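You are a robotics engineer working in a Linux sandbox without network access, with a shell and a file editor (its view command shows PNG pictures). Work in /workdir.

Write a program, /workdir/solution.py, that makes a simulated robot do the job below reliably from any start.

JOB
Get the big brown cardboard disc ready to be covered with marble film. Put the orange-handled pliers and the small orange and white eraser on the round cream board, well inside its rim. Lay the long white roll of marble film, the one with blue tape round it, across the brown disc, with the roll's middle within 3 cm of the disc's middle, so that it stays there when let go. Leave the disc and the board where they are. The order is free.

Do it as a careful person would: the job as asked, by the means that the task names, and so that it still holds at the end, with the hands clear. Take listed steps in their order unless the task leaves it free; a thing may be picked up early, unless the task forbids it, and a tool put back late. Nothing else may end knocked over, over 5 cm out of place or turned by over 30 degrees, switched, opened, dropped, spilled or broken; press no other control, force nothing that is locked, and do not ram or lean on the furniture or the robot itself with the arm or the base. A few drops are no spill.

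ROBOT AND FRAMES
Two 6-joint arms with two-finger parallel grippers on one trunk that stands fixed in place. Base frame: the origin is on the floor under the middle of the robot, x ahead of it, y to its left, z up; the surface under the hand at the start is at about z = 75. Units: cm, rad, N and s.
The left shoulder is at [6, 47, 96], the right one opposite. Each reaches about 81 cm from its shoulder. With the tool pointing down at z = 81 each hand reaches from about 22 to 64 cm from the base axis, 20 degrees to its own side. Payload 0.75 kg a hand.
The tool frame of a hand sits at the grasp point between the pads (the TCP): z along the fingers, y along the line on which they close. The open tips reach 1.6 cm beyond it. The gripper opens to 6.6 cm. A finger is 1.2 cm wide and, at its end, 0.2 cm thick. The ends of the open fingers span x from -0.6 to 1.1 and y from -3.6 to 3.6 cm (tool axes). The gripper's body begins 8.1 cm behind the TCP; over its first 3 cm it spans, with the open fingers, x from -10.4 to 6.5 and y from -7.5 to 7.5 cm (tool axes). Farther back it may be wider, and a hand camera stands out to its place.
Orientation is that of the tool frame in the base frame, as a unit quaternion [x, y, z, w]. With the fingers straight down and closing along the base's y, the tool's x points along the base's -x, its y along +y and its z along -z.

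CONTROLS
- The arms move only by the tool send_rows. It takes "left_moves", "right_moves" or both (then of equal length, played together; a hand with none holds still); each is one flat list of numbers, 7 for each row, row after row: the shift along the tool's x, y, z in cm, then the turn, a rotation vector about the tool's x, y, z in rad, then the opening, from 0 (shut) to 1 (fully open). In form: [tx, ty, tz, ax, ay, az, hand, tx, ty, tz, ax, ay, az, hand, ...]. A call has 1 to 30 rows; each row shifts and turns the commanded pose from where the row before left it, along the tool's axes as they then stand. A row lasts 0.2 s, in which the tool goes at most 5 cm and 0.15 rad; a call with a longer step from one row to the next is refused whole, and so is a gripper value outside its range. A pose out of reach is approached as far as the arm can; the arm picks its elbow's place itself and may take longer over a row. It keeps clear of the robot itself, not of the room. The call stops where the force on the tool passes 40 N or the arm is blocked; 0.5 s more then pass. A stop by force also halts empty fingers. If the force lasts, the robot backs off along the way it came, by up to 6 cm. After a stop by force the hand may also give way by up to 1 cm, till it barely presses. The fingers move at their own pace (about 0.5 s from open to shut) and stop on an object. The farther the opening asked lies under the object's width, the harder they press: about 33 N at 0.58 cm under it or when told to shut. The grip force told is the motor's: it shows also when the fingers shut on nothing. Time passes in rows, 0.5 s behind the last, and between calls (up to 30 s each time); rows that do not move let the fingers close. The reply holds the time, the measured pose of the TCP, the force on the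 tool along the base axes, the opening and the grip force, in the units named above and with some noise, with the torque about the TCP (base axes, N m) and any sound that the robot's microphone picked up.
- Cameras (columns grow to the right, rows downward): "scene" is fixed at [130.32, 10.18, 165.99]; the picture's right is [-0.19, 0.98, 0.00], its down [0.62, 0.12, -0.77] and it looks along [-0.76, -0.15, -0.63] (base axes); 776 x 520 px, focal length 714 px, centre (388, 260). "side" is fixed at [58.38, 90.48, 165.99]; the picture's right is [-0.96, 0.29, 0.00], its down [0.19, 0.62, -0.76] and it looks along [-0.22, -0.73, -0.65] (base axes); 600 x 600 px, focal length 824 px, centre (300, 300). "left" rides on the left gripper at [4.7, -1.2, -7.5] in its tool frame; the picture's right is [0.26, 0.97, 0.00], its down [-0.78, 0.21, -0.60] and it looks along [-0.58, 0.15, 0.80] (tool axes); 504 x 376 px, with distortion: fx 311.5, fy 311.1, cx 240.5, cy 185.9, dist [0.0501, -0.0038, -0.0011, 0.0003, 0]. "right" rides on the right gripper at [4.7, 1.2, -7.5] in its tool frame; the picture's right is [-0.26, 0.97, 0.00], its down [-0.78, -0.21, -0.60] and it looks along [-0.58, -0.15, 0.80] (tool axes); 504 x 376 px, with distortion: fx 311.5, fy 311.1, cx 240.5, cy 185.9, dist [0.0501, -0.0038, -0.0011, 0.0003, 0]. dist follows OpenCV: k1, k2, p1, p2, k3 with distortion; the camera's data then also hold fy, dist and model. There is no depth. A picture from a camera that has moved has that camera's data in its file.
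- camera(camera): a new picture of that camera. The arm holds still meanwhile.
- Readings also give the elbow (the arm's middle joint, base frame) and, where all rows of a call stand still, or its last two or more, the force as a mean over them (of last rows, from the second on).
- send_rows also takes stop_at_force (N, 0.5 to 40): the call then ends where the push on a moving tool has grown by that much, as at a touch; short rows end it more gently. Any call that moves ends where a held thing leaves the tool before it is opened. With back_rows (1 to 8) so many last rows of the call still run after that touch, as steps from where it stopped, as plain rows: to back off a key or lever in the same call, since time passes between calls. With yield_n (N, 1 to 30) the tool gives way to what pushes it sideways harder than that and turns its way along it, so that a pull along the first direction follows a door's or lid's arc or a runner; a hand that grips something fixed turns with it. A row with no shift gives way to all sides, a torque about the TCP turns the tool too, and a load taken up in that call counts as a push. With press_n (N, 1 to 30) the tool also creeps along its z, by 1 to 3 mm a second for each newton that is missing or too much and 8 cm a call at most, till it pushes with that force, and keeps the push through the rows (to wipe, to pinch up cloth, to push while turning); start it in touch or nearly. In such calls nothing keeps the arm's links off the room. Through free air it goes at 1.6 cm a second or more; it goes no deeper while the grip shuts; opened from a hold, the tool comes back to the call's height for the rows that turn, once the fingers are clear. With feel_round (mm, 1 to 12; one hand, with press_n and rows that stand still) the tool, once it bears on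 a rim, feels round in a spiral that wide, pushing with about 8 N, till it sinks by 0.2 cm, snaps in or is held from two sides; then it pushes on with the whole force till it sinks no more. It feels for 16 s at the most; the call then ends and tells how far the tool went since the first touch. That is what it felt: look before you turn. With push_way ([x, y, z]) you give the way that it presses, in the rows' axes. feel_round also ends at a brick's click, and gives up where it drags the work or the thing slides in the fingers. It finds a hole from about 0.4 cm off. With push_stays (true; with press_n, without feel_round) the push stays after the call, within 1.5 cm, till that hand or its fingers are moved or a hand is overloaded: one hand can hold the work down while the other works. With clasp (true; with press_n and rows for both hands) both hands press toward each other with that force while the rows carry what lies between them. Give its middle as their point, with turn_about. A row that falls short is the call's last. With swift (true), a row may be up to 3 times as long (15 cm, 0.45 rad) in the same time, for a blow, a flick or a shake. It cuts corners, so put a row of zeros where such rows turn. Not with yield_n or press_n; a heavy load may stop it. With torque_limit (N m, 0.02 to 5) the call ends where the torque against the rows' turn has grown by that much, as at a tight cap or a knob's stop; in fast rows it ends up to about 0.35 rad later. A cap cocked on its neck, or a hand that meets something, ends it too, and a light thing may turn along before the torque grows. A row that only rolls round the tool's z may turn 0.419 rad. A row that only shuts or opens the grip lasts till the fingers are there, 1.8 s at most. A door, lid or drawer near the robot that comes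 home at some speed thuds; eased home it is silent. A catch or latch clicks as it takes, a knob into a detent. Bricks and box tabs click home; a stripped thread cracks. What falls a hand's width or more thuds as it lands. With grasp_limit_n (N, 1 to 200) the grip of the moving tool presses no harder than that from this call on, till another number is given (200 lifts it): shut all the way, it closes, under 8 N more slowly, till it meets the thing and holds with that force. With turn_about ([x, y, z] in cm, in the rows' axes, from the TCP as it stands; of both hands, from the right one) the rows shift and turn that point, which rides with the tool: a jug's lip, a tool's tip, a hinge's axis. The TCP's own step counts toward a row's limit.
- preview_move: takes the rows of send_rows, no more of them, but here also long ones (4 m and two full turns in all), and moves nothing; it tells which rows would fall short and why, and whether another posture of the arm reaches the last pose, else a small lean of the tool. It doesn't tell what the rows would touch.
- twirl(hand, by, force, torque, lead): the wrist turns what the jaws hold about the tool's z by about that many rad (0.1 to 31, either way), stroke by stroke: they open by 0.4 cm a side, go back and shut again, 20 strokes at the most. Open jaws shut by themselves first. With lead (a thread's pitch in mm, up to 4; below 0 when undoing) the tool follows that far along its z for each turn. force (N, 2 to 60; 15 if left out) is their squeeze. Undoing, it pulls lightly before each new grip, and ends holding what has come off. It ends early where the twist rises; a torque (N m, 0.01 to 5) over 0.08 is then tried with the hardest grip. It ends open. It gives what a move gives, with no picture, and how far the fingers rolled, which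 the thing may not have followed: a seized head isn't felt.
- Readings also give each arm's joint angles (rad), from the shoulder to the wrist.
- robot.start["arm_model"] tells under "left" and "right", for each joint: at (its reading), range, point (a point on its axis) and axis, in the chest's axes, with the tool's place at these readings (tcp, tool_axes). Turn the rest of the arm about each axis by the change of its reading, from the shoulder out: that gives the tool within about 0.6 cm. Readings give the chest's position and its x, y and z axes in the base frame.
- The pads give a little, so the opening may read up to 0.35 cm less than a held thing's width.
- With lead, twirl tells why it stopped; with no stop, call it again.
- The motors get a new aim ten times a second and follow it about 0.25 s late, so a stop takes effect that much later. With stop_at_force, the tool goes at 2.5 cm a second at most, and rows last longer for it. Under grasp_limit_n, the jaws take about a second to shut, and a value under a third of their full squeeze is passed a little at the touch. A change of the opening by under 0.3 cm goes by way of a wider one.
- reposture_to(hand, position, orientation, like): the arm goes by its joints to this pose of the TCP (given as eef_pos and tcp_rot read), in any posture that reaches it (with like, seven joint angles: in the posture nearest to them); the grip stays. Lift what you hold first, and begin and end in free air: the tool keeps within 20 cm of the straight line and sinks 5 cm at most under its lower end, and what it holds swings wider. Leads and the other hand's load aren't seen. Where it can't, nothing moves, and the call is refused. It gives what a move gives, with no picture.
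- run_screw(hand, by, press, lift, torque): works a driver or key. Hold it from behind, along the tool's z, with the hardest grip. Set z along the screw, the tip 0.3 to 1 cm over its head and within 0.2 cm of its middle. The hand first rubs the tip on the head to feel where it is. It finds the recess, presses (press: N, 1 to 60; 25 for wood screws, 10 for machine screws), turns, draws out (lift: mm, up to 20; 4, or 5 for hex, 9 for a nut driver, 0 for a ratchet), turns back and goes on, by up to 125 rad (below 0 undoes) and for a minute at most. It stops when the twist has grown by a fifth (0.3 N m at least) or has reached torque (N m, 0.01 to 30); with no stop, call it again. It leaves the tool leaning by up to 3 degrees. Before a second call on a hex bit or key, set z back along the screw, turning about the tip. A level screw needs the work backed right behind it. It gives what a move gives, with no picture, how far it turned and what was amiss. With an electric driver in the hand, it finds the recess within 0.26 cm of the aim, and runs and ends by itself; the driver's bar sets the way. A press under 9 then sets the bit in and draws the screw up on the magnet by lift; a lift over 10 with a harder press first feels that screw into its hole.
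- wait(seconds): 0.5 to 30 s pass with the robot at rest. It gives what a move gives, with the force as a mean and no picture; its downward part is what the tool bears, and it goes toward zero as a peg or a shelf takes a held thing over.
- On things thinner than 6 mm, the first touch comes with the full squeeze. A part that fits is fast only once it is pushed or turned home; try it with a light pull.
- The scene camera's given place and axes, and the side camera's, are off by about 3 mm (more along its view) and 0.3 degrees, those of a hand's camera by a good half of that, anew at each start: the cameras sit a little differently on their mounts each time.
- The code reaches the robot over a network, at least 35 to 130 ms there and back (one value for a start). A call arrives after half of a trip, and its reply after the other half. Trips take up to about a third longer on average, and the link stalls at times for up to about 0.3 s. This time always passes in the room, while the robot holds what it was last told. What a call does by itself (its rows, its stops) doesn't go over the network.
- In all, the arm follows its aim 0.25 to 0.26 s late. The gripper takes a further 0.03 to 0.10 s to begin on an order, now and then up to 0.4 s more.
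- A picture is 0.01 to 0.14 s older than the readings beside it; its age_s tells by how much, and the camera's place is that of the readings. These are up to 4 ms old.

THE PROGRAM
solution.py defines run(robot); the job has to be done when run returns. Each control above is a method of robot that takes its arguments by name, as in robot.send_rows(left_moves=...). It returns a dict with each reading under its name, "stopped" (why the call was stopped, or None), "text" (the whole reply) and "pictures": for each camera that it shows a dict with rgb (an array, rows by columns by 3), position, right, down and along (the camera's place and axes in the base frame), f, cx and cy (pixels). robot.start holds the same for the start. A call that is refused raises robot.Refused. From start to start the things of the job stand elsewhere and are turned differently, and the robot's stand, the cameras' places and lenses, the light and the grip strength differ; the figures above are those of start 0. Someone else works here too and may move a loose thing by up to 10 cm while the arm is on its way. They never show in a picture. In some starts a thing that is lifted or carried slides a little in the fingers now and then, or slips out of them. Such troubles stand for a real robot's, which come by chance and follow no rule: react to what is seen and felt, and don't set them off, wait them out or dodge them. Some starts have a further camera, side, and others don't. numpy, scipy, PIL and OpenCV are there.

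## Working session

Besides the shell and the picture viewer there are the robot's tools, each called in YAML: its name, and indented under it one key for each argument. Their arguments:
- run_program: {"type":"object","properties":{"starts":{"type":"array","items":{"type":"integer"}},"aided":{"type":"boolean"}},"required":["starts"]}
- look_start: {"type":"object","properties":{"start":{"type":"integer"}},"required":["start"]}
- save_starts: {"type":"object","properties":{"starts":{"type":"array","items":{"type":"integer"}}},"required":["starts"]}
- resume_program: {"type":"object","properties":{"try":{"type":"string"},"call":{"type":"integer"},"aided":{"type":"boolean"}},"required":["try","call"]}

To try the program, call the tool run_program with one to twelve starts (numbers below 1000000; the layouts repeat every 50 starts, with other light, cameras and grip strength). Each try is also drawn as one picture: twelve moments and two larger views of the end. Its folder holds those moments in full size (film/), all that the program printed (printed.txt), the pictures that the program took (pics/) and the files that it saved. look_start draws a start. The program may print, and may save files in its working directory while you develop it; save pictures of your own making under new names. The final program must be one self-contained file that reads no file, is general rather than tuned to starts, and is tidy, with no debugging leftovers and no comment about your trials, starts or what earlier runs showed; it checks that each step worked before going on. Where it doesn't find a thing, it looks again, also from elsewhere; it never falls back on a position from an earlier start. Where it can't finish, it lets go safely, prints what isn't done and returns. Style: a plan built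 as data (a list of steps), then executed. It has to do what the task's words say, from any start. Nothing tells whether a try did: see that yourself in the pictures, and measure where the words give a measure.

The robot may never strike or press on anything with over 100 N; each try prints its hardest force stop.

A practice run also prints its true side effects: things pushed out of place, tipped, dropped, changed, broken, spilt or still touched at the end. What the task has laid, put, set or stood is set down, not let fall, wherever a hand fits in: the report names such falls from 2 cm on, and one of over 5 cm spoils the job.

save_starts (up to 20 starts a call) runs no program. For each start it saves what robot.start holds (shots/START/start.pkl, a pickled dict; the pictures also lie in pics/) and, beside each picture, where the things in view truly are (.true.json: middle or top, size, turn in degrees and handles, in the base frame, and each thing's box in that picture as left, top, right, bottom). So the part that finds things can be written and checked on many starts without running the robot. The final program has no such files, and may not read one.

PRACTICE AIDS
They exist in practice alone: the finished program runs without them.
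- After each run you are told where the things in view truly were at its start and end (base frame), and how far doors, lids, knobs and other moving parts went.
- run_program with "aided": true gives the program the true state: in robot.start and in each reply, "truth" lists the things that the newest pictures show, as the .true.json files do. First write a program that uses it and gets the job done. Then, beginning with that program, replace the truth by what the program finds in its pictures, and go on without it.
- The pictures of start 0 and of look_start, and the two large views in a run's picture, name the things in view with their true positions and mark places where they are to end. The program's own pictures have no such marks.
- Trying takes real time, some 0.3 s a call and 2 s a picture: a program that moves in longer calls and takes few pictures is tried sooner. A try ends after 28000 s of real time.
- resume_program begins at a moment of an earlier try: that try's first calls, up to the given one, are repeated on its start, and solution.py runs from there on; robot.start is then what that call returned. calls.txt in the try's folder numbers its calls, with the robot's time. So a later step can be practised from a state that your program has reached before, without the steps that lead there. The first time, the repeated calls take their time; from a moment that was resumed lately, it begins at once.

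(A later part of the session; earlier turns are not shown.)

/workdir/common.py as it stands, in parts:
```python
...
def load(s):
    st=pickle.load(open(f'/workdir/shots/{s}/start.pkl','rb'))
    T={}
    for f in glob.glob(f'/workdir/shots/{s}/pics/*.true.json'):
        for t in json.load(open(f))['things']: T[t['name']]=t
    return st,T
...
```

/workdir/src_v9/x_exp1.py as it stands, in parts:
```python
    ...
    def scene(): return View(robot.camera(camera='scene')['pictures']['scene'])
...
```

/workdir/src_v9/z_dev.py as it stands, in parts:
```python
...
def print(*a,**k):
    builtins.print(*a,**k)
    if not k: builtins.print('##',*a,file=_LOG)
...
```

run_program:
  starts: [201,255,312,364,417,473,526,581,633,690,742,795]

```text
start 201: the program ran to its end; ended at 339 s after 232 calls; force stops 0; side effects: none; picture: runs/043_start201/film.png
truly, at the start (base frame, cm): eraser middle [35.3, -15.5, 75.9], turned -90.0 degrees; cream board top [28.2, 14.0, 75.2], turned -168.0 degrees; pliers middle [30.1, -20.0, 76.0], turned -90.0 degrees; taped marble film roll middle [61.9, -3.4, 77.1], turned -90.0 degrees; brown cardboard disc top [31.0, -20.0, 75.3], turned -90.0 degrees; cream board disc middle [26.1, 13.6, 75.1], turned -168.0 degrees; pliers handle middle [32.5, -17.9, 76.0], turned to -0.0 degrees (shut 0.0, open 22.0); cardboard disc middle [31.0, -20.0, 75.2], turned -90.0 degrees; glue gun stand middle [49.3, -44.2, 76.6], turned to -0.0 degrees (shut 0.0, open 135.0); plain cardboard petal middle [45.3, 27.5, 75.1], turned -76.0 degrees; glue gun middle [53.1, -50.4, 77.8], turned 124.0 degrees; loaded glue stick middle [55.3, -53.7, 86.8], turned 124.0 degrees; mirror piece middle [42.0, 35.9, 75.5], turned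 -1.0 degrees; glue gun trigger middle [53.9, -51.6, 79.4], turned to -0.0 degrees (shut 0.0, open 16.0); mirror piece middle [44.9, 36.2, 75.5], turned 34.0 degrees; mirror piece middle [47.2, 35.9, 75.5], turned 29.0 degrees
truly, at the end (base frame, cm): eraser middle [23.4, 14.9, 75.7], turned -88.0 degrees; cream board top [28.2, 14.0, 75.2], turned -168.0 degrees; pliers middle [29.0, 11.7, 75.9], turned -120.0 degrees; taped marble film roll middle [31.4, -19.7, 77.4], turned -97.0 degrees; brown cardboard disc top [30.9, -19.9, 75.3], turned -90.0 degrees; cream board disc middle [26.1, 13.7, 75.1], turned -168.0 degrees; cardboard disc middle [30.9, -19.9, 75.2], turned -90.0 degrees; pliers handle middle [32.1, 12.2, 75.8], turned to 0.0 degrees (shut 0.0, open 22.0)
truly, parts that move: pliers handle turns from 0 (shut) to 22 (open) degrees: -0 at the start, -0 to -0 on the way, 0 at the end; glue gun stand turns from 0 (shut) to 135 (open) degrees: -0 at the start, -0 to -0 on the way, -0 at the end; glue gun trigger turns from 0 (shut) to 16 (open) degrees: -0 at the start, -0 to -0 on the way, -0 at the end
pliers onto the cream board: right hand, from (30.8, -19.5) at 90 deg to (29.5, 11.8) at 60 deg
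eraser onto the cream board: right hand, from (35.1, -13.7) at 92 deg to (23.5, 16.2) at 90 deg
film roll onto the brown disc: right hand, from (61.7, -2.7) at 90 deg to (50.8, -6.8) at 90 deg
Looking again, because the right arm was stopped: stopped in row 7 (right hand): the held thing left the tool; the commanded pose is now the measured one.
film roll onto the brown disc: right hand, from (57.3, -3.1) at 89 deg to (50.8, -6.8) at 89 deg
film roll onto the brown disc: right hand, from (51.5, -6.4) at 89 deg to (30.8, -18.8) at 84 deg
All steps are done.

start 255: the program ran to its end; ended at 252 s after 162 calls; force stops 0; side effects: none; picture: runs/043_start255/film.png
truly, at the start (base frame, cm): eraser middle [40.3, -15.5, 75.9], turned -90.0 degrees; cream board top [34.0, 16.0, 75.2], turned -90.0 degrees; pliers middle [35.1, -20.0, 76.0], turned -90.0 degrees; taped marble film roll middle [57.1, -11.4, 77.1], turned -90.0 degrees; brown cardboard disc top [36.0, -20.0, 75.3], turned -90.0 degrees; pliers handle middle [37.5, -17.9, 76.0], turned to -0.0 degrees (shut 0.0, open 22.0); cardboard disc middle [36.0, -20.0, 75.2], turned -90.0 degrees; cream board disc middle [33.9, 13.9, 75.1], turned -90.0 degrees; glue gun stand middle [54.3, -44.3, 76.6], turned to -0.0 degrees (shut 0.0, open 135.0); glue gun switch middle [57.5, -52.8, 83.9], slid to -0.0 (shut 0.0, open 0.9); glue gun middle [58.1, -50.4, 77.8], turned 124.0 degrees; loaded glue stick middle [60.3, -53.7, 86.8], turned 124.0 degrees; glue gun trigger middle [58.9, -51.6, 79.4], turned to -0.0 degrees (shut 0.0, open 16.0); plain cardboard petal middle [50.4, 27.5, 75.1], turned -76.0 degrees
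truly, at the end (base frame, cm): eraser middle [36.4, 8.2, 75.7], turned -105.0 degrees; cream board top [34.0, 16.0, 75.2], turned -90.0 degrees; pliers middle [28.9, 12.4, 75.9], turned -85.0 degrees; taped marble film roll middle [36.8, -19.7, 77.4], turned -106.0 degrees; brown cardboard disc top [36.0, -19.9, 75.3], turned -90.0 degrees; pliers handle middle [31.2, 14.6, 75.8], turned to 0.0 degrees (shut 0.0, open 22.0); cream board disc middle [33.9, 13.9, 75.1], turned -90.0 degrees; cardboard disc middle [36.0, -19.9, 75.2], turned -90.0 degrees
truly, parts that move: pliers handle turns from 0 (shut) to 22 (open) degrees: -0 at the start, -0 to -0 on the way, 0 at the end; glue gun stand turns from 0 (shut) to 135 (open) degrees: -0 at the start, -0 to -0 on the way, -0 at the end; glue gun switch slides from 0 (shut) to 9 (open) mm: -0 at the start, -0 to -0 on the way, -0 at the end; glue gun trigger turns from 0 (shut) to 16 (open) degrees: -0 at the start, -0 to -0 on the way, -0 at the end
pliers onto the cream board: right hand, from (36.7, -20.2) at 90 deg to (30.6, 12.6) at 90 deg
eraser onto the cream board: right hand, from (41.1, -14.4) at 91 deg to (37.4, 10.2) at 75 deg
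film roll onto the brown disc: right hand, from (57.8, -11.5) at 90 deg to (36.9, -19.8) at 76 deg
All steps are done.

start 312: the program ran to its end; ended at 270 s after 190 calls; force stops 0; side effects: none; picture: runs/043_start312/film.png
truly, at the start (base frame, cm): eraser middle [35.3, -10.5, 75.9], turned -90.0 degrees; cream board top [24.1, 13.1, 75.2], turned 91.0 degrees; pliers middle [30.1, -15.0, 76.0], turned -90.0 degrees; taped marble film roll middle [51.0, -10.3, 77.1], turned -90.0 degrees; brown cardboard disc top [31.0, -15.0, 75.3], turned -90.0 degrees; pliers handle middle [32.5, -12.9, 76.0], turned to -0.0 degrees (shut 0.0, open 22.0); cardboard disc middle [31.0, -15.0, 75.2], turned -90.0 degrees; cream board disc middle [24.2, 15.2, 75.1], turned 91.0 degrees; plain cardboard petal middle [45.4, 32.5, 75.1], turned -76.0 degrees; glue gun stand middle [49.3, -39.3, 76.6], turned to -0.0 degrees (shut 0.0, open 135.0); mirror piece middle [42.0, 40.9, 75.5], turned -1.0 degrees; mirror piece middle [44.9, 41.2, 75.5], turned 34.0 degrees; mirror piece middle [47.2, 40.9, 75.5], turned 29.0 degrees; glue gun middle [53.1, -45.4, 77.8], turned 124.0 degrees; plain cardboard petal middle [59.4, 32.8, 75.1], turned -98.0 degrees; mirror piece middle [42.3, 43.0, 75.5], turned -7.0 degrees
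truly, at the end (base frame, cm): eraser middle [24.1, 9.8, 75.7], turned -75.0 degrees; cream board top [24.1, 13.2, 75.2], turned 91.0 degrees; pliers middle [26.9, 16.0, 75.9], turned -60.0 degrees; taped marble film roll middle [31.2, -14.7, 77.4], turned -108.0 degrees; brown cardboard disc top [31.1, -14.9, 75.3], turned -90.0 degrees; cream board disc middle [24.1, 15.3, 75.1], turned 91.0 degrees; pliers handle middle [28.0, 19.0, 75.8], turned to 0.0 degrees (shut 0.0, open 22.0); cardboard disc middle [31.1, -14.9, 75.2], turned -90.0 degrees
truly, parts that move: pliers handle turns from 0 (shut) to 22 (open) degrees: -0 at the start, -0 to -0 on the way, 0 at the end; glue gun stand turns from 0 (shut) to 135 (open) degrees: -0 at the start, -0 to -0 on the way, -0 at the end; glue gun trigger turns from 0 (shut) to 16 (open) degrees: -0 at the start, -0 to -0 on the way, -0 at the end; glue gun switch slides from 0 (shut) to 9 (open) mm: -0 at the start, -0 to -0 on the way, -0 at the end
pliers onto the cream board: right hand, from (30.8, -15.8) at 90 deg to (29.8, 8.2) at 70 deg
pliers onto the cream board: left hand, from (29.6, 7.7) at 73 deg to (27.9, 15.6) at 120 deg
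eraser onto the cream board: right hand, from (35.3, -9.9) at 91 deg to (23.9, 9.9) at 105 deg
film roll onto the brown disc: right hand, from (51.0, -10.9) at 90 deg to (31.1, -15.4) at 72 deg
All steps are done.

start 364: the program ran to its end; ended at 474 s after 342 calls; force stops 0; side effects: none; picture: runs/043_start364/film.png
truly, at the start (base frame, cm): eraser middle [40.3, -10.5, 75.9], turned -90.0 degrees; cream board top [33.1, 15.8, 75.2], turned 91.0 degrees; pliers middle [35.1, -15.0, 76.0], turned -90.0 degrees; taped marble film roll middle [53.6, 4.0, 77.1], turned -90.0 degrees; brown cardboard disc top [36.0, -15.0, 75.3], turned -90.0 degrees; pliers handle middle [37.5, -12.9, 76.0], turned to -0.0 degrees (shut 0.0, open 22.0); cardboard disc middle [36.0, -15.0, 75.2], turned -90.0 degrees; cream board disc middle [33.2, 17.9, 75.1], turned 91.0 degrees; glue gun stand middle [54.3, -39.3, 76.6], turned to -0.0 degrees (shut 0.0, open 135.0); glue gun middle [58.1, -45.4, 77.8], turned 124.0 degrees; loaded glue stick middle [60.3, -48.7, 86.8], turned 124.0 degrees; glue gun trigger middle [58.9, -46.6, 79.4], turned to -0.0 degrees (shut 0.0, open 16.0); plain cardboard petal middle [50.4, 32.5, 75.1], turned -76.0 degrees
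truly, at the end (base frame, cm): eraser middle [27.9, 16.4, 75.7], turned -89.0 degrees; cream board top [33.2, 15.7, 75.2], turned 91.0 degrees; pliers middle [34.2, 17.9, 75.9], turned -89.0 degrees; taped marble film roll middle [35.4, -14.8, 77.4], turned -104.0 degrees; brown cardboard disc top [36.1, -14.9, 75.3], turned -90.0 degrees; cream board disc middle [33.2, 17.8, 75.1], turned 91.0 degrees; pliers handle middle [36.5, 20.0, 75.8], turned to 0.0 degrees (shut 0.0, open 22.0); cardboard disc middle [36.1, -14.8, 75.2], turned -90.0 degrees
truly, parts that move: pliers handle turns from 0 (shut) to 22 (open) degrees: -0 at the start, -0 to -0 on the way, 0 at the end; glue gun stand turns from 0 (shut) to 135 (open) degrees: -0 at the start, -0 to -0 on the way, -0 at the end; glue gun trigger turns from 0 (shut) to 16 (open) degrees: -0 at the start, -0 to -0 on the way, -0 at the end
pliers onto the cream board: right hand, from (36.7, -15.8) at 91 deg to (35.6, 4.2) at 91 deg
pliers onto the cream board: left hand, from (35.1, 3.8) at 91 deg to (36.4, 17.4) at 90 deg
eraser onto the cream board: right hand, from (41.1, -9.7) at 92 deg to (41.6, -5.7) at 112 deg
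eraser onto the cream board: left hand, from (41.5, -5.5) at 114 deg to (28.9, 17.4) at 90 deg
eraser onto the cream board: left hand, from (27.8, 16.7) at 90 deg to (29.0, 17.4) at 90 deg
film roll onto the brown disc: right hand, from (54.4, 3.8) at 90 deg to (54.9, -5.2) at 90 deg
film roll onto the brown disc: right hand, from (54.9, -4.8) at 91 deg to (36.8, -15.2) at 76 deg
All steps are done.

start 417: the program ran to its end; ended at 279 s after 196 calls; force stops 0; side effects: none; picture: runs/043_start417/film.png
truly, at the start (base frame, cm): eraser middle [35.3, -15.5, 75.9], turned -90.0 degrees; cream board top [31.0, 10.7, 75.2], turned 180.0 degrees; pliers middle [30.1, -20.0, 76.0], turned -90.0 degrees; taped marble film roll middle [59.1, -8.0, 77.1], turned -90.0 degrees; brown cardboard disc top [31.0, -20.0, 75.3], turned -90.0 degrees; pliers handle middle [32.5, -17.9, 76.0], turned to -0.0 degrees (shut 0.0, open 22.0); cardboard disc middle [31.0, -20.0, 75.2], turned -90.0 degrees; cream board disc middle [28.9, 10.8, 75.1], turned 180.0 degrees; plain cardboard petal middle [45.4, 27.5, 75.1], turned -76.0 degrees; glue gun stand middle [49.3, -44.3, 76.6], turned to -0.0 degrees (shut 0.0, open 135.0)
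truly, at the end (base frame, cm): eraser middle [32.1, 8.5, 75.7], turned -90.0 degrees; cream board top [31.0, 10.7, 75.2], turned 180.0 degrees; pliers middle [24.6, 8.8, 75.9], turned -77.0 degrees; taped marble film roll middle [30.8, -19.9, 77.4], turned -108.0 degrees; brown cardboard disc top [31.0, -20.0, 75.3], turned -90.0 degrees; pliers handle middle [26.5, 11.3, 75.8], turned to 0.0 degrees (shut 0.0, open 22.0); cardboard disc middle [31.0, -19.9, 75.2], turned -90.0 degrees; cream board disc middle [28.9, 10.8, 75.1], turned 180.0 degrees
truly, parts that move: pliers handle turns from 0 (shut) to 22 (open) degrees: -0 at the start, -0 to -0 on the way, 0 at the end; glue gun stand turns from 0 (shut) to 135 (open) degrees: -0 at the start, -0 to -0 on the way, -0 at the end; glue gun trigger turns from 0 (shut) to 16 (open) degrees: -0 at the start, -0 to -0 on the way, -0 at the end
pliers onto the cream board: right hand, from (30.4, -20.5) at 92 deg to (25.6, 8.6) at 105 deg
eraser onto the cream board: right hand, from (34.6, -14.5) at 93 deg to (32.2, 9.4) at 90 deg
film roll onto the brown disc: right hand, from (58.9, -7.9) at 90 deg to (50.8, -9.9) at 90 deg
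film roll onto the brown disc: right hand, from (51.1, -9.8) at 90 deg to (30.5, -19.9) at 72 deg
All steps are done.

start 473: the program ran to its end; ended at 296 s after 203 calls; force stops 0; side effects: none; picture: runs/043_start473/film.png
truly, at the start (base frame, cm): eraser middle [40.3, -10.5, 75.9], turned -90.0 degrees; cream board top [34.3, 17.4, 75.2], turned -89.0 degrees; pliers middle [35.1, -15.0, 76.0], turned -90.0 degrees; taped marble film roll middle [62.4, 5.4, 77.1], turned -90.0 degrees; brown cardboard disc top [36.0, -15.0, 75.3], turned -90.0 degrees; cream board disc middle [34.2, 15.3, 75.1], turned -89.0 degrees; pliers handle middle [37.5, -12.9, 76.0], turned to -0.0 degrees (shut 0.0, open 22.0); cardboard disc middle [36.0, -15.0, 75.2], turned -90.0 degrees; plain cardboard petal middle [50.3, 32.5, 75.1], turned -76.0 degrees; mirror piece middle [47.3, 43.0, 75.5], turned -7.0 degrees; mirror piece middle [45.6, 45.1, 75.5], turned -44.0 degrees
truly, at the end (base frame, cm): eraser middle [35.9, 11.3, 75.7], turned -107.0 degrees; cream board top [34.3, 17.4, 75.2], turned -89.0 degrees; pliers middle [28.7, 15.0, 75.9], turned -97.0 degrees; taped marble film roll middle [35.5, -14.3, 77.4], turned -101.0 degrees; brown cardboard disc top [36.1, -14.9, 75.3], turned -90.0 degrees; pliers handle middle [31.3, 16.7, 75.8], turned to 0.0 degrees (shut 0.0, open 22.0); cream board disc middle [34.2, 15.3, 75.1], turned -89.0 degrees; cardboard disc middle [36.1, -14.8, 75.2], turned -90.0 degrees
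truly, parts that move: pliers handle turns from 0 (shut) to 22 (open) degrees: -0 at the start, -0 to -0 on the way, 0 at the end; glue gun switch slides from 0 (shut) to 9 (open) mm: -0 at the start, -0 to -0 on the way, -0 at the end; glue gun stand turns from 0 (shut) to 135 (open) degrees: -0 at the start, -0 to -0 on the way, -0 at the end; glue gun trigger turns from 0 (shut) to 16 (open) degrees: -0 at the start, -0 to -0 on the way, -0 at the end
pliers onto the cream board: right hand, from (35.9, -14.8) at 90 deg to (30.1, 14.4) at 90 deg
eraser onto the cream board: right hand, from (40.3, -9.0) at 91 deg to (36.3, 12.6) at 75 deg
film roll onto the brown disc: right hand, from (62.3, 5.8) at 90 deg to (56.0, -6.5) at 80 deg
film roll onto the brown disc: right hand, from (55.6, -5.8) at 81 deg to (36.0, -14.5) at 76 deg
All steps are done.

start 526: the program ran to its end; ended at 336 s after 237 calls; force stops 0; side effects: none; picture: runs/043_start526/film.png
truly, at the start (base frame, cm): eraser middle [40.3, -15.5, 75.9], turned -90.0 degrees; cream board top [26.3, 12.8, 75.2], turned 0.0 degrees; pliers middle [35.1, -20.0, 76.0], turned -90.0 degrees; taped marble film roll middle [59.5, -3.0, 77.1], turned -90.0 degrees; brown cardboard disc top [36.0, -20.0, 75.3], turned -90.0 degrees; cream board disc middle [28.4, 12.7, 75.1], turned 0.0 degrees; pliers handle middle [37.5, -17.9, 76.0], turned to -0.0 degrees (shut 0.0, open 22.0); cardboard disc middle [36.0, -20.0, 75.2], turned -90.0 degrees; glue gun stand middle [54.3, -44.3, 76.6], turned to -0.0 degrees (shut 0.0, open 135.0); plain cardboard petal middle [50.4, 27.5, 75.1], turned -76.0 degrees; loaded glue stick middle [60.3, -53.7, 86.8], turned 124.0 degrees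; glue gun middle [58.1, -50.4, 77.8], turned 124.0 degrees; glue gun trigger middle [58.9, -51.6, 79.4], turned to -0.0 degrees (shut 0.0, open 16.0); mirror piece middle [47.0, 35.9, 75.5], turned -1.0 degrees; mirror piece middle [49.9, 36.2, 75.5], turned 34.0 degrees; mirror piece middle [47.3, 38.0, 75.5], turned -7.0 degrees
truly, at the end (base frame, cm): eraser middle [33.0, 13.8, 75.7], turned -75.0 degrees; cream board top [26.3, 12.8, 75.2], turned 0.0 degrees; pliers middle [25.6, 10.3, 75.9], turned -73.0 degrees; taped marble film roll middle [36.4, -19.2, 77.4], turned -93.0 degrees; brown cardboard disc top [36.1, -19.9, 75.3], turned -90.0 degrees; pliers handle middle [27.4, 13.0, 75.8], turned to 0.0 degrees (shut 0.0, open 22.0); cream board disc middle [28.4, 12.7, 75.1], turned 0.0 degrees; cardboard disc middle [36.1, -19.8, 75.2], turned -90.0 degrees
truly, parts that move: pliers handle turns from 0 (shut) to 22 (open) degrees: -0 at the start, -0 to -0 on the way, 0 at the end; glue gun stand turns from 0 (shut) to 135 (open) degrees: -0 at the start, -0 to -0 on the way, -0 at the end; glue gun trigger turns from 0 (shut) to 16 (open) degrees: -0 at the start, -0 to -0 on the way, -0 at the end
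pliers onto the cream board: right hand, from (36.0, -20.1) at 91 deg to (26.1, 11.4) at 105 deg
eraser onto the cream board: right hand, from (40.3, -14.2) at 91 deg to (34.3, 3.8) at 91 deg
eraser onto the cream board: left hand, from (34.4, 3.5) at 91 deg to (32.8, 14.5) at 105 deg
film roll onto the brown disc: right hand, from (59.7, -2.9) at 90 deg to (56.0, -11.7) at 90 deg
film roll onto the brown disc: right hand, from (56.4, -11.6) at 89 deg to (36.0, -19.7) at 88 deg
All steps are done.

start 581: the program ran to its end; ended at 223 s after 150 calls; force stops 0; side effects: none; picture: runs/043_start581/film.png
truly, at the start (base frame, cm): eraser middle [40.3, -5.5, 75.9], turned -90.0 degrees; cream board top [35.6, 25.6, 75.3], turned 179.0 degrees; pliers middle [35.1, -10.0, 76.0], turned -90.0 degrees; taped marble film roll middle [53.9, -3.0, 77.1], turned -90.0 degrees; brown cardboard disc top [36.0, -10.0, 75.3], turned -90.0 degrees; pliers handle middle [37.5, -7.9, 76.0], turned to -0.0 degrees (shut 0.0, open 22.0); cardboard disc middle [36.0, -10.0, 75.2], turned -90.0 degrees; cream board disc middle [33.5, 25.7, 75.2], turned 179.0 degrees; plain cardboard petal middle [50.3, 37.5, 75.1], turned -76.0 degrees; mirror piece middle [47.0, 45.9, 75.5], turned -1.0 degrees; mirror piece middle [49.9, 46.2, 75.5], turned 34.0 degrees; glue gun stand middle [54.3, -34.2, 76.6], turned to -0.0 degrees (shut 0.0, open 135.0); mirror piece middle [47.3, 48.0, 75.5], turned -7.0 degrees; mirror piece middle [52.2, 45.9, 75.5], turned 29.0 degrees; mirror piece middle [45.6, 50.1, 75.5], turned -44.0 degrees; mirror piece middle [49.2, 49.3, 75.5], turned 46.0 degrees
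truly, at the end (base frame, cm): eraser middle [37.6, 24.2, 75.9], turned -92.0 degrees; cream board top [35.6, 25.5, 75.3], turned 179.0 degrees; pliers middle [30.6, 25.6, 76.0], turned -89.0 degrees; taped marble film roll middle [35.9, -10.3, 77.4], turned -93.0 degrees; brown cardboard disc top [36.0, -10.1, 75.3], turned -90.0 degrees; pliers handle middle [33.0, 27.7, 76.0], turned to 0.0 degrees (shut 0.0, open 22.0); cream board disc middle [33.5, 25.6, 75.2], turned 179.0 degrees; cardboard disc middle [36.0, -10.0, 75.2], turned -90.0 degrees
truly, parts that move: pliers handle turns from 0 (shut) to 22 (open) degrees: -0 at the start, -0 to -0 on the way, 0 at the end; glue gun stand turns from 0 (shut) to 135 (open) degrees: -0 at the start, -0 to -0 on the way, -0 at the end; glue gun trigger turns from 0 (shut) to 16 (open) degrees: -0 at the start, -0 to -0 on the way, -0 at the end
pliers onto the cream board: left hand, from (35.6, -10.5) at 91 deg to (30.9, 25.4) at 90 deg
eraser onto the cream board: left hand, from (40.0, -4.8) at 93 deg to (37.6, 25.5) at 90 deg
film roll onto the brown disc: right hand, from (53.8, -3.1) at 90 deg to (35.6, -10.2) at 88 deg
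All steps are done.

start 633: the program ran to its end; ended at 267 s after 160 calls; force stops 0; side effects: none; picture: runs/043_start633/film.png
truly, at the start (base frame, cm): eraser middle [35.3, -15.5, 75.9], turned -90.0 degrees; cream board top [24.9, 13.4, 75.2], turned 5.0 degrees; pliers middle [30.1, -20.0, 76.0], turned -90.0 degrees; taped marble film roll middle [48.2, -8.3, 77.1], turned -90.0 degrees; brown cardboard disc top [31.0, -20.0, 75.3], turned -90.0 degrees; cream board disc middle [27.0, 13.5, 75.1], turned 5.0 degrees; pliers handle middle [32.5, -17.9, 76.0], turned to -0.0 degrees (shut 0.0, open 22.0); cardboard disc middle [31.0, -20.0, 75.2], turned -90.0 degrees; plain cardboard petal middle [45.4, 27.5, 75.1], turned -76.0 degrees; glue gun stand middle [49.3, -44.3, 76.6], turned to -0.0 degrees (shut 0.0, open 135.0); loaded glue stick middle [55.3, -53.7, 86.8], turned 124.0 degrees; glue gun middle [53.1, -50.4, 77.8], turned 124.0 degrees; glue gun trigger middle [53.9, -51.6, 79.4], turned to -0.0 degrees (shut 0.0, open 16.0); mirror piece middle [42.0, 35.9, 75.5], turned -1.0 degrees; mirror piece middle [44.9, 36.2, 75.5], turned 34.0 degrees; mirror piece middle [47.2, 35.9, 75.5], turned 29.0 degrees
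truly, at the end (base frame, cm): eraser middle [31.1, 11.1, 75.7], turned -90.0 degrees; cream board top [24.9, 13.4, 75.2], turned 5.0 degrees; pliers middle [23.4, 12.4, 75.9], turned -91.0 degrees; taped marble film roll middle [30.5, -20.3, 77.4], turned -100.0 degrees; brown cardboard disc top [31.1, -19.7, 75.3], turned -90.0 degrees; pliers handle middle [25.9, 14.4, 75.8], turned to 0.0 degrees (shut 0.0, open 22.0); cream board disc middle [27.0, 13.5, 75.1], turned 5.0 degrees; cardboard disc middle [31.1, -19.7, 75.2], turned -90.0 degrees
truly, parts that move: pliers handle turns from 0 (shut) to 22 (open) degrees: -0 at the start, -0 to -0 on the way, 0 at the end; glue gun stand turns from 0 (shut) to 135 (open) degrees: -0 at the start, -0 to -0 on the way, -0 at the end; glue gun trigger turns from 0 (shut) to 16 (open) degrees: -0 at the start, -0 to -0 on the way, -0 at the end
pliers onto the cream board: right hand, from (30.6, -20.5) at 92 deg to (24.0, 12.6) at 90 deg
Looking again, because the right arm was stopped: stopped in row 9 (right hand): the held thing left the tool; the commanded pose is now the measured one.
pliers onto the cream board: right hand, from (30.7, -20.4) at 91 deg to (24.0, 12.7) at 90 deg
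eraser onto the cream board: right hand, from (35.0, -14.4) at 93 deg to (31.0, 12.1) at 90 deg
film roll onto the brown disc: right hand, from (48.1, -8.4) at 90 deg to (30.5, -19.9) at 80 deg
All steps are done.

start 690: the program ran to its end; ended at 395 s after 267 calls; force stops 0; side effects: none; picture: runs/043_start690/film.png
truly, at the start (base frame, cm): eraser middle [35.3, -5.5, 75.9], turned -90.0 degrees; cream board top [30.1, 22.6, 75.2], turned 0.0 degrees; pliers middle [30.1, -10.0, 76.0], turned -90.0 degrees; taped marble film roll middle [60.4, 9.6, 77.1], turned -90.0 degrees; brown cardboard disc top [31.0, -10.0, 75.3], turned -90.0 degrees; cream board disc middle [32.2, 22.5, 75.1], turned 0.0 degrees; pliers handle middle [32.5, -7.9, 76.0], turned to -0.0 degrees (shut 0.0, open 22.0); cardboard disc middle [31.0, -10.0, 75.2], turned -90.0 degrees; plain cardboard petal middle [45.4, 37.5, 75.1], turned -76.0 degrees; mirror piece middle [42.0, 45.9, 75.5], turned -1.0 degrees; glue gun stand middle [49.3, -34.3, 76.6], turned to -0.0 degrees (shut 0.0, open 135.0); mirror piece middle [44.9, 46.2, 75.5], turned 34.0 degrees; mirror piece middle [47.2, 45.9, 75.5], turned 29.0 degrees; mirror piece middle [42.3, 48.0, 75.5], turned -7.0 degrees
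truly, at the end (base frame, cm): eraser middle [28.9, 21.1, 75.7], turned -88.0 degrees; cream board top [30.1, 22.6, 75.2], turned 0.0 degrees; pliers middle [33.9, 23.0, 75.9], turned -90.0 degrees; taped marble film roll middle [30.9, -10.1, 77.4], turned -80.0 degrees; brown cardboard disc top [31.1, -10.0, 75.3], turned -90.0 degrees; cream board disc middle [32.2, 22.5, 75.1], turned 0.0 degrees; cardboard disc middle [31.1, -10.0, 75.2], turned -90.0 degrees; pliers handle middle [36.4, 25.0, 75.8], turned to 0.0 degrees (shut 0.0, open 22.0)
truly, parts that move: pliers handle turns from 0 (shut) to 22 (open) degrees: -0 at the start, -0 to -0 on the way, 0 at the end; glue gun stand turns from 0 (shut) to 135 (open) degrees: -0 at the start, -0 to -0 on the way, -0 at the end; glue gun switch slides from 0 (shut) to 9 (open) mm: -0 at the start, -0 to -0 on the way, -0 at the end; glue gun trigger turns from 0 (shut) to 16 (open) degrees: -0 at the start, -0 to -0 on the way, -0 at the end
pliers onto the cream board: left hand, from (31.1, -10.3) at 91 deg to (29.8, 22.4) at 90 deg
Looking again, because there is no room for the eraser.
pliers onto the cream board: left hand, from (31.5, 22.7) at 94 deg to (34.7, 22.4) at 90 deg
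eraser onto the cream board: left hand, from (35.3, -4.6) at 90 deg to (27.9, 22.3) at 90 deg
film roll onto the brown disc: left hand, from (60.4, 9.6) at 90 deg to (51.2, -2.0) at 90 deg
film roll onto the brown disc: right hand, from (51.9, -2.9) at 91 deg to (31.2, -10.0) at 100 deg
All steps are done.

start 742: the program ran to its end; ended at 349 s after 241 calls; force stops 0; side effects: none; picture: runs/043_start742/film.png
truly, at the start (base frame, cm): eraser middle [35.3, -10.5, 75.9], turned -90.0 degrees; cream board top [31.3, 17.8, 75.3], turned 3.0 degrees; pliers middle [30.1, -15.0, 76.0], turned -90.0 degrees; taped marble film roll middle [59.2, -1.6, 77.1], turned -90.0 degrees; brown cardboard disc top [31.0, -15.0, 75.3], turned -90.0 degrees; pliers handle middle [32.5, -12.9, 76.0], turned to -0.0 degrees (shut 0.0, open 22.0); cardboard disc middle [31.0, -15.0, 75.2], turned -90.0 degrees; cream board disc middle [33.4, 17.8, 75.2], turned 3.0 degrees; glue gun stand middle [49.3, -39.3, 76.6], turned to -0.0 degrees (shut 0.0, open 135.0); plain cardboard petal middle [45.4, 32.5, 75.1], turned -76.0 degrees; loaded glue stick middle [55.3, -48.7, 86.8], turned 124.0 degrees; glue gun middle [53.1, -45.4, 77.8], turned 124.0 degrees
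truly, at the end (base frame, cm): eraser middle [28.9, 17.8, 75.8], turned -104.0 degrees; cream board top [31.4, 17.8, 75.3], turned 3.0 degrees; pliers middle [34.6, 17.1, 76.0], turned -103.0 degrees; taped marble film roll middle [31.0, -14.4, 77.4], turned -72.0 degrees; brown cardboard disc top [31.0, -14.9, 75.3], turned -90.0 degrees; cardboard disc middle [31.0, -14.9, 75.2], turned -90.0 degrees; cream board disc middle [33.5, 17.8, 75.2], turned 3.0 degrees; pliers handle middle [37.4, 18.5, 76.0], turned to 0.0 degrees (shut 0.0, open 22.0)
truly, parts that move: pliers handle turns from 0 (shut) to 22 (open) degrees: -0 at the start, -0 to -0 on the way, 0 at the end; glue gun stand turns from 0 (shut) to 135 (open) degrees: -0 at the start, -0 to -0 on the way, -0 at the end; glue gun trigger turns from 0 (shut) to 16 (open) degrees: -0 at the start, -0 to -0 on the way, -0 at the end
pliers onto the cream board: right hand, from (31.6, -14.8) at 91 deg to (37.6, 9.2) at 71 deg
pliers onto the cream board: left hand, from (37.2, 8.6) at 71 deg to (35.7, 16.5) at 75 deg
eraser onto the cream board: left hand, from (35.9, -8.8) at 91 deg to (29.1, 19.5) at 75 deg
film roll onto the brown disc: right hand, from (59.6, -1.1) at 90 deg to (53.5, -4.1) at 90 deg
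film roll onto the brown disc: right hand, from (53.7, -3.7) at 91 deg to (31.6, -14.1) at 108 deg
All steps are done.

start 795: the program ran to its end; ended at 273 s after 191 calls; force stops 0; side effects: none; picture: runs/043_start795/film.png
truly, at the start (base frame, cm): eraser middle [35.3, -15.5, 75.9], turned -90.0 degrees; cream board top [30.4, 8.0, 75.2], turned 91.0 degrees; pliers middle [30.1, -20.0, 76.0], turned -90.0 degrees; taped marble film roll middle [63.0, -7.7, 77.1], turned -90.0 degrees; brown cardboard disc top [31.0, -20.0, 75.3], turned -90.0 degrees; cream board disc middle [30.5, 10.1, 75.1], turned 91.0 degrees; pliers handle middle [32.5, -17.9, 76.0], turned to -0.0 degrees (shut 0.0, open 22.0); loaded glue stick middle [55.3, -53.7, 86.8], turned 124.0 degrees; glue gun stand middle [49.3, -44.3, 76.6], turned to -0.0 degrees (shut 0.0, open 135.0); cardboard disc middle [31.0, -20.0, 75.2], turned -90.0 degrees; glue gun middle [53.1, -50.4, 77.8], turned 124.0 degrees; glue gun trigger middle [53.9, -51.6, 79.4], turned to -0.0 degrees (shut 0.0, open 16.0); plain cardboard petal middle [45.4, 27.5, 75.1], turned -76.0 degrees; mirror piece middle [42.0, 35.9, 75.5], turned -1.0 degrees
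truly, at the end (base frame, cm): eraser middle [33.7, 7.9, 75.7], turned -121.0 degrees; cream board top [30.5, 8.0, 75.2], turned 91.0 degrees; pliers middle [26.3, 9.7, 75.9], turned -93.0 degrees; taped marble film roll middle [31.2, -18.6, 77.4], turned -106.0 degrees; brown cardboard disc top [31.0, -19.9, 75.3], turned -90.0 degrees; cardboard disc middle [31.0, -19.8, 75.2], turned -90.0 degrees; pliers handle middle [28.8, 11.6, 75.8], turned to 0.0 degrees (shut 0.0, open 22.0); cream board disc middle [30.5, 10.1, 75.1], turned 91.0 degrees
truly, parts that move: pliers handle turns from 0 (shut) to 22 (open) degrees: -0 at the start, -0 to -0 on the way, 0 at the end; glue gun stand turns from 0 (shut) to 135 (open) degrees: -0 at the start, -0 to -0 on the way, -0 at the end; glue gun trigger turns from 0 (shut) to 16 (open) degrees: -0 at the start, -0 to -0 on the way, -0 at the end
pliers onto the cream board: right hand, from (30.9, -19.6) at 90 deg to (27.4, 9.7) at 90 deg
eraser onto the cream board: right hand, from (35.3, -13.5) at 92 deg to (34.5, 9.2) at 60 deg
film roll onto the brown disc: right hand, from (62.7, -7.0) at 90 deg to (52.9, -6.7) at 80 deg
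film roll onto the brown disc: right hand, from (52.5, -6.2) at 82 deg to (30.9, -18.7) at 72 deg
All steps are done.
```

```bash
cd /workdir && cp solution.py solution_v9_clean.py && python3 - <<'EOF'
import json,glob
t=json.load(open(sorted(glob.glob('shots/5/pics/*scene.true.json'))[0])); t=t if isinstance(t,list) else t.get('things',t)
for x in t:
    if 'board' in x['name'] and 'cream' in x['name']: print({k:v for k,v in x.items() if k!='box'})
EOF
```

```text
{'name': 'cream board', 'top': [34.0, 16.0, 75.2], 'size': [18.0, 21.0], 'yaw': -90.0}
{'name': 'cream board disc', 'centre': [33.9, 13.9, 75.1], 'size': [31.1, 30.9, 0.2], 'yaw': -90.0, 'tilt': 0, 'foot_top_z': [75.0, 75.2]}
```

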